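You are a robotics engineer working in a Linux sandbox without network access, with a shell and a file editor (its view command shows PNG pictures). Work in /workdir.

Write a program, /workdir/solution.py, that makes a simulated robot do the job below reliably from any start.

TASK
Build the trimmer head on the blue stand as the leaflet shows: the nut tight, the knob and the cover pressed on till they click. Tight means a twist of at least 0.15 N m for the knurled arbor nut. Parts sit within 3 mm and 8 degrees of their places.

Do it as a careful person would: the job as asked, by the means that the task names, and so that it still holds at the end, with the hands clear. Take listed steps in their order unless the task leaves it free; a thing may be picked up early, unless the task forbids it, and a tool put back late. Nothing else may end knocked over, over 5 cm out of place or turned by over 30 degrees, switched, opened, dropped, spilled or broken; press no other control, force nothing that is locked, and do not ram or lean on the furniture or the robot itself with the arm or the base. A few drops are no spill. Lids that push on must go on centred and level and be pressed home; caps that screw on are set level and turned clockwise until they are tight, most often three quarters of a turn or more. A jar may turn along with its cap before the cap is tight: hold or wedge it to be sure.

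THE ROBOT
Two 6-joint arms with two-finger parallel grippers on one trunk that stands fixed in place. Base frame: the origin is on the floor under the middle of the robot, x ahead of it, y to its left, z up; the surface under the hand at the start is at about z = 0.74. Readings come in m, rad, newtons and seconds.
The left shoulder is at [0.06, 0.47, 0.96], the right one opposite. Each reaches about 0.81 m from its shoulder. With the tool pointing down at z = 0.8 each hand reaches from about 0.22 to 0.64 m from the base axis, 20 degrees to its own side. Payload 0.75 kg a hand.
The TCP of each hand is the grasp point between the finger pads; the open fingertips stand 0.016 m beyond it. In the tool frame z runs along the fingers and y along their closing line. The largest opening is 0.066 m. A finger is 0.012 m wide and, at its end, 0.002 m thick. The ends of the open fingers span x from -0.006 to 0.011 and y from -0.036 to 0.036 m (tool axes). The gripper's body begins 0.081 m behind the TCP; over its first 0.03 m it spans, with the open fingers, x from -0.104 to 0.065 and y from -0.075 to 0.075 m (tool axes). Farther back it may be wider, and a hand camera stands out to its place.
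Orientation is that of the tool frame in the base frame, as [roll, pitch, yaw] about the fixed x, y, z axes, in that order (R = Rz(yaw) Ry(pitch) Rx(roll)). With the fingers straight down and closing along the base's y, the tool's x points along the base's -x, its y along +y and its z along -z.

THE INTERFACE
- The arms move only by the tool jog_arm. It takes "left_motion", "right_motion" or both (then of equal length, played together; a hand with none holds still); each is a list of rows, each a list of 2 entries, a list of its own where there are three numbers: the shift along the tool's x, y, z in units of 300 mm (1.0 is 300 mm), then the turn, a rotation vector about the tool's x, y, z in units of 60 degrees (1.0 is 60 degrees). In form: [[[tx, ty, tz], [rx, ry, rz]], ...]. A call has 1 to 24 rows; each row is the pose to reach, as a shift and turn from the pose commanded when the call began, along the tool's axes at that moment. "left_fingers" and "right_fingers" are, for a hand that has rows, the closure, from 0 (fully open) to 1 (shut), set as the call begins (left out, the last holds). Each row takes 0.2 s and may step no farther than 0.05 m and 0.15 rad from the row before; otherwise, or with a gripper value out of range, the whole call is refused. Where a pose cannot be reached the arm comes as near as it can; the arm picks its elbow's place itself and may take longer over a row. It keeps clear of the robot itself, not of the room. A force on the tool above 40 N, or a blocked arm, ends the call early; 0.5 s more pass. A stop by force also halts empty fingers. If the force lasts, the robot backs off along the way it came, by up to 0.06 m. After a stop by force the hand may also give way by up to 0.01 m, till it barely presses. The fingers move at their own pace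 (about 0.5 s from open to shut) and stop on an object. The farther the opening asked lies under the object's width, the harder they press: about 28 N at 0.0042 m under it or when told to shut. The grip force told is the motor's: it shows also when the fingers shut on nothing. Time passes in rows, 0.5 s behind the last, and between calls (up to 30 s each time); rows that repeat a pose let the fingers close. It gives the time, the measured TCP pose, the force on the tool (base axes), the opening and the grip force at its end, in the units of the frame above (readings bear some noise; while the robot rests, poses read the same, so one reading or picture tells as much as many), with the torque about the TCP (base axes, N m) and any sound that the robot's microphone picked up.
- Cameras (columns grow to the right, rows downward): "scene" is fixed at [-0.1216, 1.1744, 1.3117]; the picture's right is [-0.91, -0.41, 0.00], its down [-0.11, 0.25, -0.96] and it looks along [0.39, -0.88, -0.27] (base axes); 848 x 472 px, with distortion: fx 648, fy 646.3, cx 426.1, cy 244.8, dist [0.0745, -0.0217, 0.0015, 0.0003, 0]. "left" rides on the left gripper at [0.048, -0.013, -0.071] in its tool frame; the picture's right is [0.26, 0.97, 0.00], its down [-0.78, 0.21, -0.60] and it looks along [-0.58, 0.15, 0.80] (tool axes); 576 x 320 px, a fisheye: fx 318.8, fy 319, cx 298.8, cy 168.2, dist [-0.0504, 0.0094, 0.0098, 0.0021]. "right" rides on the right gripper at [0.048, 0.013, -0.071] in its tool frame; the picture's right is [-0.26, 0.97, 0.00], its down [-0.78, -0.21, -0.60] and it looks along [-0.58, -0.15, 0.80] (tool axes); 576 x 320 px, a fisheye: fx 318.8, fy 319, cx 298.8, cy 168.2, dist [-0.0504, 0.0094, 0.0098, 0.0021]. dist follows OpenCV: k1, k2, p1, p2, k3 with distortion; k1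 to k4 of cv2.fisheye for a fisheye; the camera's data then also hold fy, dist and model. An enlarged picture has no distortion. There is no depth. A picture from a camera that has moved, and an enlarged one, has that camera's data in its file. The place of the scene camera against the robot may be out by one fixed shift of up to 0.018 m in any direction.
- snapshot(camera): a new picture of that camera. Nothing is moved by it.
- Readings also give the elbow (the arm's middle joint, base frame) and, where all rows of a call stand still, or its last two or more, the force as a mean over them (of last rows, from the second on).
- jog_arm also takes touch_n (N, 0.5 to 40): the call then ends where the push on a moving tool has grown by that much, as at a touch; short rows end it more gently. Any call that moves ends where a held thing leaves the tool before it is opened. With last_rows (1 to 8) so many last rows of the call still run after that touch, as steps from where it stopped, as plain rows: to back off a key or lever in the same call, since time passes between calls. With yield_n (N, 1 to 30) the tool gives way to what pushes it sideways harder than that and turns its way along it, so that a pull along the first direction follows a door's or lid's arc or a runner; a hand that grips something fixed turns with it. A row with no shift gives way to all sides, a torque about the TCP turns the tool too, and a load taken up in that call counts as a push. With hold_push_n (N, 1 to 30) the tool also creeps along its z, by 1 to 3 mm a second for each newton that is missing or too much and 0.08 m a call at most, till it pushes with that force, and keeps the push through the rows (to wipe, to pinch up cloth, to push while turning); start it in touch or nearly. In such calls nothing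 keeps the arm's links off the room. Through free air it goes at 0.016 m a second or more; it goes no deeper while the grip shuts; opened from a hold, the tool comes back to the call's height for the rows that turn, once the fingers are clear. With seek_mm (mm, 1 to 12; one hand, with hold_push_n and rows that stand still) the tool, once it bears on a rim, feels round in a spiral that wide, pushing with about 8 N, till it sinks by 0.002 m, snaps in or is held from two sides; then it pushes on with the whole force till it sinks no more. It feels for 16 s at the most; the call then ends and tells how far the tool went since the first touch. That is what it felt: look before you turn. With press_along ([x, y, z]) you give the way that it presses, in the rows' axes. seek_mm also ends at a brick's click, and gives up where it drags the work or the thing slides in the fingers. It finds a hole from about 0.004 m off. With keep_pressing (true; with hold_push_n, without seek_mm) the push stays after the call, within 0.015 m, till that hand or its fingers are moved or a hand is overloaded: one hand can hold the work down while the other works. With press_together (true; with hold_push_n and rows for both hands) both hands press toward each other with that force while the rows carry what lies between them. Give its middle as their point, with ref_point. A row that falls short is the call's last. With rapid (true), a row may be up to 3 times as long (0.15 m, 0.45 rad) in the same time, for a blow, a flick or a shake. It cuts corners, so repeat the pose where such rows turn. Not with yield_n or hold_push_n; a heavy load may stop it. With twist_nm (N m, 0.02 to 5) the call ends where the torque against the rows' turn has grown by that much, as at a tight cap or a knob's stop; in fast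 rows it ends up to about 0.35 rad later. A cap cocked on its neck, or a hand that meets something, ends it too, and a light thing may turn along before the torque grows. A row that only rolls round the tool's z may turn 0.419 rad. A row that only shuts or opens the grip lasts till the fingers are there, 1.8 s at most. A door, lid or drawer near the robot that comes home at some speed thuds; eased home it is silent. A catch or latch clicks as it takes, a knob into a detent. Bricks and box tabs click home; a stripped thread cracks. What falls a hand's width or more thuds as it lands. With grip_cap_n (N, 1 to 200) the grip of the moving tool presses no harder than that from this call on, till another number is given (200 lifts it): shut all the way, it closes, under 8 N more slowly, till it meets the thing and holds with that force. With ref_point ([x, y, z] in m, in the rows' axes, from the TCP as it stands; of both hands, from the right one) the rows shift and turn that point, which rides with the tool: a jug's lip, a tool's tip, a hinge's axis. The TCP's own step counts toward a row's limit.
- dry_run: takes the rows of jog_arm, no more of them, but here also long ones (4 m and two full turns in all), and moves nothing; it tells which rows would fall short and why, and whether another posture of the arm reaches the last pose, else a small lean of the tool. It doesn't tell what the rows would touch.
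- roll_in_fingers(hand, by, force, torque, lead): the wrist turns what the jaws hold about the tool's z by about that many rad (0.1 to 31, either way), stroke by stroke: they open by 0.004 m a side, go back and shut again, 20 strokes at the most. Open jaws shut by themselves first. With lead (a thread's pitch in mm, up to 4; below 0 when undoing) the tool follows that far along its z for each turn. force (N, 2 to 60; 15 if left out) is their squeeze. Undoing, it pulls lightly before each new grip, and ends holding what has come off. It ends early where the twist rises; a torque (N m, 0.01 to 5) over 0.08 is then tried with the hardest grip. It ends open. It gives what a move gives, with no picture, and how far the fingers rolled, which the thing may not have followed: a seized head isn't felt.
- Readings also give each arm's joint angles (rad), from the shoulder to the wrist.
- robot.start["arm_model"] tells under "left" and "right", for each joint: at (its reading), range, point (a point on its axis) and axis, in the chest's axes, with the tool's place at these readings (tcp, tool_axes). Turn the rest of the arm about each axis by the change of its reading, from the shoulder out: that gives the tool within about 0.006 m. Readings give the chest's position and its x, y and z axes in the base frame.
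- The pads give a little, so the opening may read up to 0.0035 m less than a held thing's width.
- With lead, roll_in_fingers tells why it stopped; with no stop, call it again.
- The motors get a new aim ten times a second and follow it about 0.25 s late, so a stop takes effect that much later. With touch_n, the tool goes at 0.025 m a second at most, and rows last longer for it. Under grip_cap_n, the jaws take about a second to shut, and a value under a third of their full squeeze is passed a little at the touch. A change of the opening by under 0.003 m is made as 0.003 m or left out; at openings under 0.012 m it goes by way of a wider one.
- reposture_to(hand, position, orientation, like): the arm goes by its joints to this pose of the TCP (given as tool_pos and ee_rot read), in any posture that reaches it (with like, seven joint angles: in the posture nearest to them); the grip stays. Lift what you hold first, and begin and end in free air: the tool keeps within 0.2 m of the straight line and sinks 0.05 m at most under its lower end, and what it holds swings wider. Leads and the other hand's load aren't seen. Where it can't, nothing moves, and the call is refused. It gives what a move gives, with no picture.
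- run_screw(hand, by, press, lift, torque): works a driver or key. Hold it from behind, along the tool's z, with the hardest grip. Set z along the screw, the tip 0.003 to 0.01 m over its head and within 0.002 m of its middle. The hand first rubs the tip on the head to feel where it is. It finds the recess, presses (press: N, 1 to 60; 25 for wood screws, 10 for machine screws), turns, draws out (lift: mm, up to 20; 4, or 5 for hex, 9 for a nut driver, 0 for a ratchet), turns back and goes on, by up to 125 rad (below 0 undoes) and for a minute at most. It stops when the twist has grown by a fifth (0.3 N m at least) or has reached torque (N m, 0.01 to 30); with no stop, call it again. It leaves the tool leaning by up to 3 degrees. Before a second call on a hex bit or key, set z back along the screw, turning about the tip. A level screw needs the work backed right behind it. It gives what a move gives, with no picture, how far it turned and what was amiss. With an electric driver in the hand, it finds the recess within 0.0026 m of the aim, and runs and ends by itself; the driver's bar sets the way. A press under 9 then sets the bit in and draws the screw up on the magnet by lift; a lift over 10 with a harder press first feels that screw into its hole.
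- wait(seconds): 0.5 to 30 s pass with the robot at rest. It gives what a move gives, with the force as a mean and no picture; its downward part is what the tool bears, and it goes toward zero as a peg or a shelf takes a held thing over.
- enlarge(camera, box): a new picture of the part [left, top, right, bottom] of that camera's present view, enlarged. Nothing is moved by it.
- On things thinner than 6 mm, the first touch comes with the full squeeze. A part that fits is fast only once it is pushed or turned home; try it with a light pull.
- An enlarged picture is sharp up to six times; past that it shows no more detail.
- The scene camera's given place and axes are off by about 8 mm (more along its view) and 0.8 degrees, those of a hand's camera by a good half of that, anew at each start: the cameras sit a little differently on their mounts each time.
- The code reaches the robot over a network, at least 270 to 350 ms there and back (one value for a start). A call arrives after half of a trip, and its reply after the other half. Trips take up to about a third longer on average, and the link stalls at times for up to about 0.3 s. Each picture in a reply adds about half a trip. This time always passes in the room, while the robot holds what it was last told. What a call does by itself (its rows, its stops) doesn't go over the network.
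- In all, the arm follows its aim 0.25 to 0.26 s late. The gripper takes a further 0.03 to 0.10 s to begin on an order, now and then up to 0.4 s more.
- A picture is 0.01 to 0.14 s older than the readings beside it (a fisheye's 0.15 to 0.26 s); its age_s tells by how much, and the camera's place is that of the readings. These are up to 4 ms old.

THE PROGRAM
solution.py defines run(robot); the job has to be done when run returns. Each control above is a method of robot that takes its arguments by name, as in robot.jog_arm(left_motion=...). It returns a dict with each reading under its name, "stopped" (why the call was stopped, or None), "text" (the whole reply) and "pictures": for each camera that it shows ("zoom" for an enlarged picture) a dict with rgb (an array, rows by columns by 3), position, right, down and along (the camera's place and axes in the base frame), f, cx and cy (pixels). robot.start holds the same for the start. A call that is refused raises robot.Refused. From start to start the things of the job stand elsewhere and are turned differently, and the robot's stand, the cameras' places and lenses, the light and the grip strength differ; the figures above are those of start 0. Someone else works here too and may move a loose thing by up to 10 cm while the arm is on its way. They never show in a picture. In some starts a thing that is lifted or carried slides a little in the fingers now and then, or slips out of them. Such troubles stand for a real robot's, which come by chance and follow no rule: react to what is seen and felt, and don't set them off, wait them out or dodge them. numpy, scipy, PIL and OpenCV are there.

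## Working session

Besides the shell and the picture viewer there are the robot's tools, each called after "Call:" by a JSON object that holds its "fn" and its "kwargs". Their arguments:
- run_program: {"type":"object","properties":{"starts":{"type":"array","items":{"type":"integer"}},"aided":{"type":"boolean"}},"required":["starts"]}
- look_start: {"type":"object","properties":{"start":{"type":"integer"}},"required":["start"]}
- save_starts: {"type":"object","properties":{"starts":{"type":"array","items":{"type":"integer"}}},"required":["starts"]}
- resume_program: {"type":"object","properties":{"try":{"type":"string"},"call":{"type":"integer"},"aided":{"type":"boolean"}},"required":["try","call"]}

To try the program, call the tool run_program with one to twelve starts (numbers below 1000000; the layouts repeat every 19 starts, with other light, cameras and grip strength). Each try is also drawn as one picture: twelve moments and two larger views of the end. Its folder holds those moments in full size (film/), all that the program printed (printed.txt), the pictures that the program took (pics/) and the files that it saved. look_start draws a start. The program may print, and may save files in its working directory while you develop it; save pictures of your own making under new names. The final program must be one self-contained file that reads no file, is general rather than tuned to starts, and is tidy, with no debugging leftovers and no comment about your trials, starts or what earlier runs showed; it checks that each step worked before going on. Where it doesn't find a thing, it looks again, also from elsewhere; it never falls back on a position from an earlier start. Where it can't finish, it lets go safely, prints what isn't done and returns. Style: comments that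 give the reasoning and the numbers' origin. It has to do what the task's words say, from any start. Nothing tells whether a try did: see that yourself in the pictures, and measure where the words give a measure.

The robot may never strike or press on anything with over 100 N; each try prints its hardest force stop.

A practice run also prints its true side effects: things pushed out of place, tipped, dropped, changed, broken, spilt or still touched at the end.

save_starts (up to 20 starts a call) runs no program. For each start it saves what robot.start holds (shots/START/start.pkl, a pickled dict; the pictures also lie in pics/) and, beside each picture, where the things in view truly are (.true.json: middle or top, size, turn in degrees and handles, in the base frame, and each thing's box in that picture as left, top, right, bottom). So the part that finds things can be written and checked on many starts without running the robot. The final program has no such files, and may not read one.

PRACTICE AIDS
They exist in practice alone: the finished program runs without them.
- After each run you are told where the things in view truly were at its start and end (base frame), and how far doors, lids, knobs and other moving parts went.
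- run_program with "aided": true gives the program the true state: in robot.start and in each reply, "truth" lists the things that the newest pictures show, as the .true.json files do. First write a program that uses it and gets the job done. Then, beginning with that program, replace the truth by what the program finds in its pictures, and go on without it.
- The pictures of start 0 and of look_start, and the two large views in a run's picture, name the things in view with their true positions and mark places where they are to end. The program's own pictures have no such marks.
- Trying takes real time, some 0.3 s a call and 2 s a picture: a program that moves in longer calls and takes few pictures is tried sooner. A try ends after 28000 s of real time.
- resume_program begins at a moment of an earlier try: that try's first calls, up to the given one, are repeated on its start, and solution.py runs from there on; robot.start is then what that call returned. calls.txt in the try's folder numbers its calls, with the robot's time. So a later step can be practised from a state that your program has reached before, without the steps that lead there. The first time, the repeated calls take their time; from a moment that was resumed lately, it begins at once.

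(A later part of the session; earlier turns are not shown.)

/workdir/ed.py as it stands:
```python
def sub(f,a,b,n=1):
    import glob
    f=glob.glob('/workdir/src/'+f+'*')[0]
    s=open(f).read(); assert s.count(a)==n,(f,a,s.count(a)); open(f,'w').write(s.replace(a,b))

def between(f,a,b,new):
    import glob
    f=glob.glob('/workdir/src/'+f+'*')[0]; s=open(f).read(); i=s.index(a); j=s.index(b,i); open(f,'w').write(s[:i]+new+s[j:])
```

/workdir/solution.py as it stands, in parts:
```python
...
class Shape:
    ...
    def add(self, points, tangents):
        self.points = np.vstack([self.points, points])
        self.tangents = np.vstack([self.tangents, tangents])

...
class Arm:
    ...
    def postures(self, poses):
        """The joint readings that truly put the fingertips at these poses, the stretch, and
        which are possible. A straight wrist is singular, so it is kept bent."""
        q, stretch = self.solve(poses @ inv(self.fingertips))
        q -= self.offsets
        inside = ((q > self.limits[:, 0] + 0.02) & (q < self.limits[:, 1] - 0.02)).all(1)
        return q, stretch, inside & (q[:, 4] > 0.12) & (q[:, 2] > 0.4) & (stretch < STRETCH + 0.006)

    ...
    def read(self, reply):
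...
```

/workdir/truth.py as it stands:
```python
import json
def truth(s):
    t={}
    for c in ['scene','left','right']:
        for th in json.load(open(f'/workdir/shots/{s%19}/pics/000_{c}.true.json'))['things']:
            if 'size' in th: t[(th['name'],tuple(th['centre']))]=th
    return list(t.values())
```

```bash
cd /workdir && cat src/20_fit.py
```

```text
# ---------------------------------------------------------------------- edge fitting

class View:
    """An enlarged (pinhole) picture; eye is the camera's pose: x right, y down, z along."""

    def __init__(self, picture, eye):
        self.rgb = np.ascontiguousarray(picture["rgb"])
        self.f, self.centre = picture["f"], np.array([picture["cx"], picture["cy"]])
        self.eye = eye
        self.size = self.rgb.shape[0]
        # On a log scale an edge in the shade or on the black spool counts like one in the light.
        self.log = np.log(self.rgb.astype(np.float32) + 25)
        self._slopes = {}

    def project(self, points):
        c = apply(inv(self.eye), points)
        return self.centre + self.f * c[..., :2] / np.maximum(c[..., 2:], 1e-3)

    def shows(self, uv, margin=4):
        return ((uv > margin) & (uv < self.size - 1 - margin)).all(-1)

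    def slopes(self, blur):
        """The picture's gradients, and the strength that grain alone gives them."""
        if blur not in self._slopes:
            soft = cv2.GaussianBlur(self.log, (0, 0), blur)
            gx = cv2.Sobel(soft, cv2.CV_32F, 1, 0, scale=1 / 8)
            gy = cv2.Sobel(soft, cv2.CV_32F, 0, 1, scale=1 / 8)
            grain = float(np.median(np.linalg.norm(gx[::4, ::4], axis=2)))
            self._slopes[blur] = gx, gy, grain
        return self._slopes[blur]

    def crossings(self, uv, normals, reach):
        """Up to six edges along each normal: their offsets (px) and how clear they are (0 to 1)."""
        gx, gy, grain = self.slopes(1.0)
        t = np.arange(-reach - 1, reach + 2)
        along = np.c_[-normals[:, 1], normals[:, 0]]
        sx = sy = 0
        for side in (-2.0, 0.0, 2.0):   # a short stretch of the edge averages the grain out
            at = (uv + side * along)[:, None] + t[None, :, None] * normals[:, None]
            at = at.astype(np.float32)
            sx = sx + cv2.remap(gx, at, None, cv2.INTER_LINEAR) / 3
            sy = sy + cv2.remap(gy, at, None, cv2.INTER_LINEAR) / 3
        nx, ny = normals[:, 0, None, None], normals[:, 1, None, None]
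        across = np.linalg.norm(sx * nx + sy * ny, axis=2)
        askew = np.linalg.norm(sy * nx - sx * ny, axis=2)
        a, b, c = across[:, :-2], across[:, 1:-1], across[:, 2:]
        strength = np.where((b >= a) & (b > c), np.maximum(b - 2 * askew[:, 1:-1], 0), 0)
        offset = t[1:-1] + 0.5 * (a - c) / np.minimum(a - 2 * b + c, -1e-9)
        best = np.argsort(-strength, axis=1)[:, :6]
        strength = np.take_along_axis(strength, best, 1)
        level = 0.008 + 1.5 * grain
        return np.take_along_axis(offset, best, 1), strength ** 2 / (strength ** 2 + level ** 2)

    @cached_property
    def maps(self):
        """For 12 directions of an edge's normal, at a quarter size: is such an edge near?"""
        gx, gy, grain = self.slopes(1.5)
        xx, yy, xy = (gx * gx).sum(2), (gy * gy).sum(2), (gx * gy).sum(2)
        angle, strength = 0.5 * np.arctan2(2 * xy, xx - yy), np.sqrt(xx + yy)
        grid = np.mgrid[:self.size, :self.size][::-1].astype(np.float32)
        step = np.array([np.cos(angle), np.sin(angle)])
        ridge = np.ones(strength.shape, bool)
        for side in (-1, 1):
            ridge &= strength >= cv2.remap(strength, *(grid + side * step), cv2.INTER_LINEAR)
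        clear = ridge * strength ** 2 / (strength ** 2 + (0.012 + 2 * grain) ** 2)
        n, maps = self.size // 4, []
        for k in range(12):
            like = np.exp(-0.5 * (wrap(angle - k * np.pi / 12, np.pi) / 0.2) ** 2)
            small = (clear * like)[:4 * n, :4 * n].reshape(n, 4, n, 4).max((1, 3)).astype(np.float32)
            near, far = cv2.dilate(small, np.ones((3, 3))), cv2.dilate(small, np.ones((5, 5)))
            maps.append(np.pad(0.3 * small + 0.4 * near + 0.3 * far, MAP_RIM))
        return maps


MAP_RIM = 60        # cells of padding, which let an outline slide over the picture's border
RAY_STEPS = np.r_[np.arange(0.7, 12, 0.7), np.arange(12, 100, 1.8)]   # mm; no wall is under 2 mm


def seen_edges(view, shape, T, screens=()):
    """The edge points of shape at T that neither it nor a screen (shape, pose) hides."""
    eye = apply(inv(T), view.eye[:3, 3]) / MM
    P, D = shape.edges(eye)
    keep = view.shows(view.project(apply(T, P * MM)))
    P, D = P[keep], D[keep]
    toward = (eye - P) / np.linalg.norm(eye - P, axis=1, keepdims=True)
    rays = P[:, None] + RAY_STEPS[None, :, None] * toward[:, None]
    # An edge that points at the camera shrinks to a dot.
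    hidden = shape.hides(rays, -0.25).any(1) | (np.abs((D * toward).sum(1)) > 0.97)
    P, D, toward = P[~hidden], D[~hidden], toward[~hidden]
    # A ring seen edge-on stacks many points on one line; points within 0.9 mm count once.
    cells = np.round(view.project(apply(T, P * MM)) * norm(eye) / view.f / 0.9)
    keep = np.sort(np.unique(cells @ [1, 1e4], return_index=True)[1])
    P, D, toward = P[keep], D[keep], toward[keep]
    steps = np.r_[RAY_STEPS, np.arange(100, norm(eye), 3)]
    for other, at in screens:
        into = inv(at) @ T
        start, way = apply(into, P * MM) / MM, toward @ into[:3, :3].T
        aside = np.cross(UP * other.height / 2 / MM - start, way)
        hidden = np.linalg.norm(aside, axis=1) < other.extent / MM + 1
        rays = start[hidden, None] + steps[None, :, None] * way[hidden, None]
        short = steps < np.linalg.norm(eye - P[hidden], axis=1, keepdims=True) - 20
        hidden[hidden] = (other.hides(rays, 0.3) & short).any(1)
        P, D, toward = P[~hidden], D[~hidden], toward[~hidden]
    return P * MM, D


def outline(view, T, P, D):
    uv = view.project(apply(T, P))
    d = view.project(apply(T, P + 1e-4 * D)) - uv
    d /= np.maximum(np.linalg.norm(d, axis=1, keepdims=True), 1e-9)
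    return uv, np.c_[-d[:, 1], d[:, 0]]


class Fit:
    """A fitted pose, and how well the picture bears out each visible edge point (0 to 1)."""

    def __init__(self, T, support=()):
        self.T, self.count = T, len(support)
        self.score = float(np.sum(support)) / (self.count + 10)     # a few points prove little
        self.evidence = float(np.sum(support)) - 0.25 * self.count  # what is beyond chance


def firmness(shift_sd, tilt_sd, turn_sd, axis=UP):
    """Information matrix of a pose known to these spreads; turn is about axis."""
    along = np.outer(axis, axis)
    info = np.zeros((6, 6))
    info[:3, :3] = np.eye(3) / np.square(shift_sd)
    info[3:, 3:] = (np.eye(3) - along) / tilt_sd ** 2 + along / turn_sd ** 2
    return info


def refine(view, shape, T, prior, screens=(), reaches=(14, 7, 4, 3)):
    """Gauss-Newton on the distances between the model's edges and the picture's, which are
    sought within ever fewer pixels."""
    anchor = T
    for reach in reaches:
        P, D = seen_edges(view, shape, T, screens)
        if len(P) < 12:
            return Fit(T)
        uv, normals = outline(view, T, P, D)
        offsets, clear = view.crossings(uv, normals, reach)
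        for spread in (reach / 2, reach / 2.6, reach / 3.3):
            W = apply(T, P)
            c = apply(inv(view.eye), W)
            pull = np.c_[normals, -(normals * c[:, :2]).sum(1) / c[:, 2]] * (view.f / c[:, 2:])
            pull = pull @ view.eye[:3, :3].T
            J = np.c_[pull, np.cross(W - T[:3, 3], pull)]
            miss = offsets - ((view.project(W) - uv) * normals).sum(1)[:, None]
            like = clear * np.exp(-0.5 * (miss / spread) ** 2)
            pick = like.argmax(1)[:, None]
            miss, like = np.take_along_axis(miss, pick, 1)[:, 0], np.take_along_axis(like, pick, 1)[:, 0]
            # Neighbouring points share their errors, so each counts as 2.5 spreads unsure.
            w = like / (2.5 * spread) ** 2
            info = J.T @ (w[:, None] * J)
            T = nudged(T, np.linalg.solve(info + prior, J.T @ (w * miss) + prior @ gap(T, anchor)))
    miss = offsets - ((view.project(apply(T, P)) - uv) * normals).sum(1)[:, None]
    return Fit(T, (clear * np.exp(-0.5 * (miss / 1.3) ** 2)).max(1))


def slide(view, shape, T, radius, screens=()):
    """Shifts the model's outline over the picture by up to radius (m); gives the best
    match and the pose moved there, across the line of sight."""
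    P, D = seen_edges(view, shape, T, screens)
    if len(P) < 12:
        return 0.0, T
    step = max(1, len(P) // 250)
    uv, normals = outline(view, T, P[::step], D[::step])
    depth = apply(inv(view.eye), T[:3, 3])[2]
    n = min(int(radius * view.f / depth / 4) + 1, MAP_RIM)
    bins = np.round(np.arctan2(normals[:, 1], normals[:, 0]) / np.pi * 12).astype(int) % 12
    total = np.zeros((2 * n + 1, 2 * n + 1), np.float32)
    for (x, y), k in zip((uv // 4).astype(int) + MAP_RIM - n, bins):
        total += view.maps[k][y:y + 2 * n + 1, x:x + 2 * n + 1]
    y, x = np.unravel_index(total.argmax(), total.shape)
    move = view.eye[:3, :2] @ np.array([x - n, y - n]) * 4 * depth / view.f
    return float(total[y, x]) / (len(uv) + 10), pose(T[:3, :3], T[:3, 3] + move)


def search(view, shape, guesses, radius, spreads, screens=(), tries=4):
    """The best fit within radius of any guessed pose; spreads are of their distance and tilt."""
    slid = sorted((slide(view, shape, T, radius, screens) for T in guesses), key=lambda s: -s[0])
    fits = [refine(view, shape, T, prior_for(shape, T, *spreads), screens) for _, T in slid[:tries]]
    return max(fits, key=lambda fit: fit.score)


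def prior_for(shape, T, shift_sd, turn_sd):
    """The picture tells nothing of a plain round part's turn, so that is pinned."""
    return firmness(shift_sd, turn_sd, 2 * turn_sd if shape.fold else 1e-3, T[:3, 2])


def resting_turns(shape):
    """Turns to every way in which a part may rest on a flat top. Rests that differ only in
    which end is which look so much alike that one of them will do."""
    spins = np.arange(6) * np.pi / 3 if shape is SPRING else [0]
    return [rot(UP * k * np.pi / 12) @ R @ rot(UP * turn) for R in shape.rests[::2] for turn in spins
            for k in range(12 if shape is EYELET or R is not UPRIGHT else 1)]


def leaning_turns(shape):
    """Turns to every tilt in which a part may come to lean on something."""
    step = 22.5 if shape is EYELET else 15 if len(shape.rests) > 1 else 11
    spins = np.arange(0, 180, step) * DEG if shape is EYELET else [0]
    return [rot(flat(way) * tilt) @ rot(UP * turn)
            for tilt in np.arange(step, 91 if len(shape.rests) > 1 else 34, step) * DEG
            for way in np.arange(0, 2 * np.pi, step * DEG / np.sin(tilt)) for turn in spins]


def best_turned(view, shape, fit, screens, margin):
    """Rings fit at any turn; this finds the one at which the key, slots or coils fit too."""
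    if shape is EYELET or not shape.fold:
        return fit
    guesses = [fit.T @ spin(turn * DEG) for turn in range(0, 360 // shape.fold, 10 if shape is SPRING else 5)]
    turned = search(view, shape, guesses, 3 * MM, (0.004, 0.05), screens)
    return turned if turned.evidence > fit.evidence + margin else fit


def identify(view, shape, point, radius, levels, screens):
    """Fits a part of unknown pose that is seen near point and rests at one of these heights."""
    eye = view.eye[:3, 3]
    ray = (point - eye) / (point - eye)[2]
    # Sliding an outline keeps its perspective, which for a tall thing changes within 2 cm.
    steps = np.linspace(-radius, radius, 7) if shape.height > 0.06 else [0]

    def best_of(turns):
        guesses = [shape.centred(R, eye + ray * (level + shape.drop(R) - eye[2]) + [x, y, 0])
                   for R, level, x, y in product(turns, levels, steps, steps)]
        fit = search(view, shape, guesses, radius / np.sqrt(len(steps)), (0.004, 0.1), screens, tries=6)
        if shape.ends_alike and end_evidence(view, shape, fit.T, screens) < 0:
            fit = refine(view, shape, shape.flipped(fit.T), firmness(0.002, 0.1, 0.1), screens, (4, 3))
        return best_turned(view, shape, fit, screens, 0)

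    fit = best_of(resting_turns(shape))
    if fit.score < shape.sure + 0.22 and not isinstance(shape, Head):
        # Seen edge-on, a washer would fit any seam of the table.
        leaning = best_of([R for R in leaning_turns(shape) if shape is not WASHER or abs(R[:, 2] @ unit(ray)) > 0.5])
        if leaning.score > fit.score + 0.06:
            return leaning
    return fit


def settled(view, shape, T, levels, screens):
    """A fitted pose, bettered by knowing that a part which seems to lie flat does so, and
    most likely on one of the levels."""
    flat_down = shape.rested(T)
    if flat_down is None:
        return T
    middle = shape.middle(flat_down)
    ray = middle - view.eye[:3, 3]
    miss = min((level + shape.drop(flat_down[:3, :3]) - middle[2] for level in levels), key=abs)
    if abs(miss) < 3 * MM:
        flat_down = shift(*ray * miss / ray[2]) @ flat_down
    return refine(view, shape, flat_down, firmness([0.005, 0.005, MM], 0.003, 0.03), screens, (5, 3)).T


def end_evidence(view, shape, T, screens):
    """Above 0 if the picture shows the part's ends as T has them, below 0 if swapped."""
    as_is, swapped = [refine(view, shape, at, firmness(MM, 0.02, 0.02), screens, (4, 3))
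                      for at in (T, shape.flipped(T))]
    return as_is.evidence - swapped.evidence
```

```bash
cd /workdir && grep -l "Refused\|refused" runs/03*/printed.txt runs/03*/log.txt 2>/dev/null | head; cat > e4.py <<'EOF'
from ed import sub
sub('80','''        poses = poses[arm.postures(poses)[2]]
''','')
sub('80','np.minimum(seen, 0.55) - 1.5 * away)])','np.minimum(seen, 0.55) - 1.5 * away + arm.postures(poses)[2])])')
EOF
PYTHONPATH=. python3 e4.py; cat build.sh; ./build.sh; awk 'length>116{print FILENAME": "FNR": "length}' src/*.py; python3 -m pyflakes solution.py 2>&1 | head; python3 - <<'EOF'
import ast,re,collections
s=open('/workdir/solution.py').read(); t=ast.parse(s)
names=set()
for n in ast.walk(t):
    if isinstance(n,(ast.FunctionDef,ast.ClassDef)): names.add(n.name)
    elif isinstance(n,ast.Name) and isinstance(n.ctx,ast.Store): names.add(n.id)
    elif isinstance(n,ast.Attribute) and isinstance(n.ctx,ast.Store): names.add(n.attr)
    elif isinstance(n,ast.arg): names.add(n.arg)
used=collections.Counter()
for n in ast.walk(t):
    if isinstance(n,ast.Name) and isinstance(n.ctx,ast.Load): used[n.id]+=1
    elif isinstance(n,ast.Attribute) and isinstance(n.ctx,ast.Load): used[n.attr]+=1
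print('unused',[n for n in names if not used[n]])
for f in ast.walk(t):
    if isinstance(f,ast.FunctionDef):
        st={n.id for n in ast.walk(f) if isinstance(n,ast.Name) and isinstance(n.ctx,ast.Store)}|{a.arg for a in f.args.args}
        ld={n.id for n in ast.walk(f) if isinstance(n,ast.Name) and isinstance(n.ctx,ast.Load)}
        if st-ld-{'_','self'}: print(f.name,st-ld-{'_','self'})
EOF
```

```text
#!/bin/bash
# build.sh [dev main] : concatenates the sources into solution.py
cd /workdir; cat src/*.py "$@" > solution.py; python3 -c "import ast;ast.parse(open('solution.py').read())"
src/20_fit.py: 236: 117
src/30_arm.py: 329: 119
src/70_bench.py: 155: 121
src/70_bench.py: 230: 117
src/70_bench.py: 243: 117
src/70_bench.py: 296: 118
src/80_job.py: 289: 119
src/80_job.py: 314: 117
python3.13: No module named pyflakes
unused ['levelled', 'run', '_', 'moment']
```

```bash
cd /workdir && grep -n "moment\|levelled" dev/log.py mock.py hookcheck.py; cat dev/log.py | head -60; cat hookcheck.py; awk 'length>112{print FILENAME":"FNR": "$0}' src/*.py
```

```text
dev/log.py:86:_wrap(Arm,'roll',None,lambda st,r,a,an,ax,*x,**k:_log('  roll %.1f q %.2f'%(an,a.q[5]*a.mirror),r,(a.tips()[:3,3]-ax)*1e3,'M',(a.moment*100).round(),'w %.1f'%(a.width*1e3)))
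mock.py:12:            T=a.tool(a.q)[0]; r.update({k+'_tool_pos':T[:3,3],k+'_ee_rot':Rotation.from_matrix(T[:3,:3]).as_euler('xyz'),k+'_joint angles':np.insert(a.q,2,0),k+'_contact_force':[0,0,0],k+'_moment':[0,0,0],k+'_gripper_width':s.w[k],k+'_finger_force':0})

# ---- dev logging
import time as _t, traceback as _tb, pickle as _pk
np.set_printoptions(precision=1,suppress=True,linewidth=200)
CAP=2300
class _S: n=0; t=0; truth={}; view=None; k=0; f=None; fits=[]; job=None; pic=0; line=''; text=''
def _log(*a): print(f'[{_S.n} {_S.t:.0f}]',*a,file=_S.f,flush=True)
def _say(s): _S.line+=' '+s; _log('##',s)
def _mm(d): return np.r_[d[:3]*1e3,d[3:]/DEG]
class _Spy:
    def __init__(s,robot): s.r=robot; s.upd(robot.start)
    def upd(s,r):
        _S.t=r.get('time_s',_S.t); seen={}
        for t in r.get('truth') or []: seen.setdefault(t['name'].split()[-1],[]).append(t)
        _S.truth.update(seen)
    def __getattr__(s,n):
        f=getattr(s.r,n)
        if n in('start','Refused'): return f
        def g(*a,**k):
            if _S.t>CAP: raise RuntimeError('time cap')
            r=f(*a,**k); _S.n+=1; s.upd(r)
            x=[l for l in r['text'].split('\n') if l.startswith('heard')]
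            if r['stopped'] or x: _log('  STOP/HEARD',r['stopped'],x)
            return r
        return g
def _err(shape,T):
    ts=_S.truth.get(shape.name)
    if not ts or T is None: return ''
    m=STAND.middle(T) if shape.name=='stand' else shape.middle(T)
    t=min(ts,key=lambda t:norm(m-t['centre'])); return f"err {(m-t['centre'])*1e3} tilt {between(T[:3,2],UP)/DEG:.0f}/{t['tilt']} yaw {heading(T[:,0])/DEG:.0f}/{t['yaw']:.0f}"
def _overlay(tag,shape,T,sc):
    v=_S.view; im=v.rgb[:,:,::-1].copy(); P,D=seen_edges(v,shape,T,sc)
    if len(P):
        uv,n=outline(v,T,P,D); o,c=v.crossings(uv,n,3); ok=(c*np.exp(-.5*(o/1.3)**2)).max(1)>.4
        for p,k in zip(uv,ok): cv2.circle(im,tuple(np.round(p*8).astype(int)),12,(0,255,0) if k else (0,0,255),-1,cv2.LINE_AA,3)
    for c,w in(((0,0,0),4),((0,255,255),2)): cv2.putText(im,f'{_S.n} {tag}',(4,26),0,.9,c,w,cv2.LINE_AA)
    cv2.imwrite(f'o_{_S.n:04d}.jpg',im,[1,85])
    _pk.dump(dict(eye=v.eye,f=v.f,c=v.centre,T=T,name=shape.name,pic=_S.pic,sc=[(getattr(s,'half',s.name),t) for s,t in sc]),open(f'o_{_S.n:04d}.pkl','wb'))
def _wrap(cls,name,pre=None,post=None):
    f=getattr(cls,name)
    def g(*a,**k):
        st=pre(*a,**k) if pre else None; r=None
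        try: r=f(*a,**k); return r
        finally:
            if post: post(st,r,*a,**k)
    setattr(cls,name,g)
_search=search
def search(view,shape,guesses,radius,spreads,screens=(),tries=4):
    f=_search(view,shape,guesses,radius,spreads,screens,tries); _S.fits.append((shape,f,screens)); return f
def _flush():
    if _S.view is not None and _S.fits:
        sh,f,sc=max([x for x in _S.fits if x[0] is _S.fits[0][0]],key=lambda x:x[1].score)
        _overlay(f'{sh.name} {f.score:.2f}',sh,f.T,sc)
    s=' '.join(f'{x[0].name[:3]}{x[1].score:.2f}/{x[1].count}' for x in _S.fits); _S.fits=[]; return s
def _looked(st,r,*a,**k): _S.view=r; _S.pic+=1
def _prelook(*a,**k):
    s=_flush()
    if s: _log('  fits',s)
_wrap(Arm,'look',_prelook,_looked)
def _gl(st,r,*a): _S.pic+=1; _log('  glance pic',_S.pic)
import mock
from mock import *
exec(open('dev/log.py').read(),mock.G); mock.G['_S'].f=open('/tmp/hook.log','w')
r=Mock(0); j=J(r); j.n=0
try: j.build(); j.park()
except Trouble as e: print('TROUBLE',e)
print('\nleft',len(j.loose))
src/20_fit.py:236:         leaning = best_of([R for R in leaning_turns(shape) if shape is not WASHER or abs(R[:, 2] @ unit(ray)) > 0.5])
src/30_arm.py:241:         self.follow([self.drawn_in(at) for at in lifted(poses, z - poses[:, 2, 3])] + [raised(T, 0.01), T], 0.03)
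src/30_arm.py:255:             self.play(rest + rest[-1:] * 3, **{self.side + "_fingers": float(np.clip(1 - opening / OPEN, 0, 1))})
src/30_arm.py:329:                 self.play(self.rows_to(self.aim, q + self.dead_band(q)[0] + lead + self.lead_for(push * along), 0.006))
src/30_arm.py:331:                 if done > norm(way) - 0.003 or self.tips()[2, 3] > start[2, 3] + 6 * MM or norm(self.force) > 33:
src/30_arm.py:368:             R = rot(np.cross(flat(self.bearing(point)), UP) * outward) @ hand_down(self.bearing(point) + turn, lean)
src/70_bench.py:155:                 fit = identify(view, self.head.shape, point, 0.05, TABLE + np.linspace(-0.045, 0.045, 11), arm.screens())
src/70_bench.py:230:                                          norm(other.middle(T) - shape.middle(fit.T)) < 0.009 for other, T in others):
src/70_bench.py:243:             shape = Head(shape.members, [(guest, inv(thing.T) @ T) for guest, T in others if self.on_head(T[:3, 3])])
src/70_bench.py:261:         screens = arm.screens() + [(other, self.head.T @ at) for other, at in head.members if other is not shape]
src/70_bench.py:276:             fit = max(fit, search(view, shape, guesses, 8 * MM, (3 * MM, 0.08), screens), key=lambda f: f.evidence)
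src/70_bench.py:296:         poses = np.array([T @ shift(z=-back - more) for more in (0, 0.03, 0.06, 0.1)] + [arm.gaze(thing.middle, 0.2)])
src/80_job.py:198:         floor = max(1.5 * MM - self.terrain().room(T[None], Fingers(arm.grasp.width + RELEASE).skin, 1)[0], -2 * MM)
src/80_job.py:246:         nut.T = NUT.centred(nut.T[:3, :3], self.head.T[:3, 3] + (NUT_HOME + max(loose, 0) + NUT.height / 2) * UP)
src/80_job.py:289:         cost = lengths + np.maximum(distances.max(0)[near] - 0.61, 0) + 4 * terrain.outside[terrain.cells(here + ways)]
src/80_job.py:314:             cost = arm.strain(np.array([T, shift(*way) @ T])).max() + terrain.cost(T[None], OPEN)[0] + 10 * abs(turn)
```

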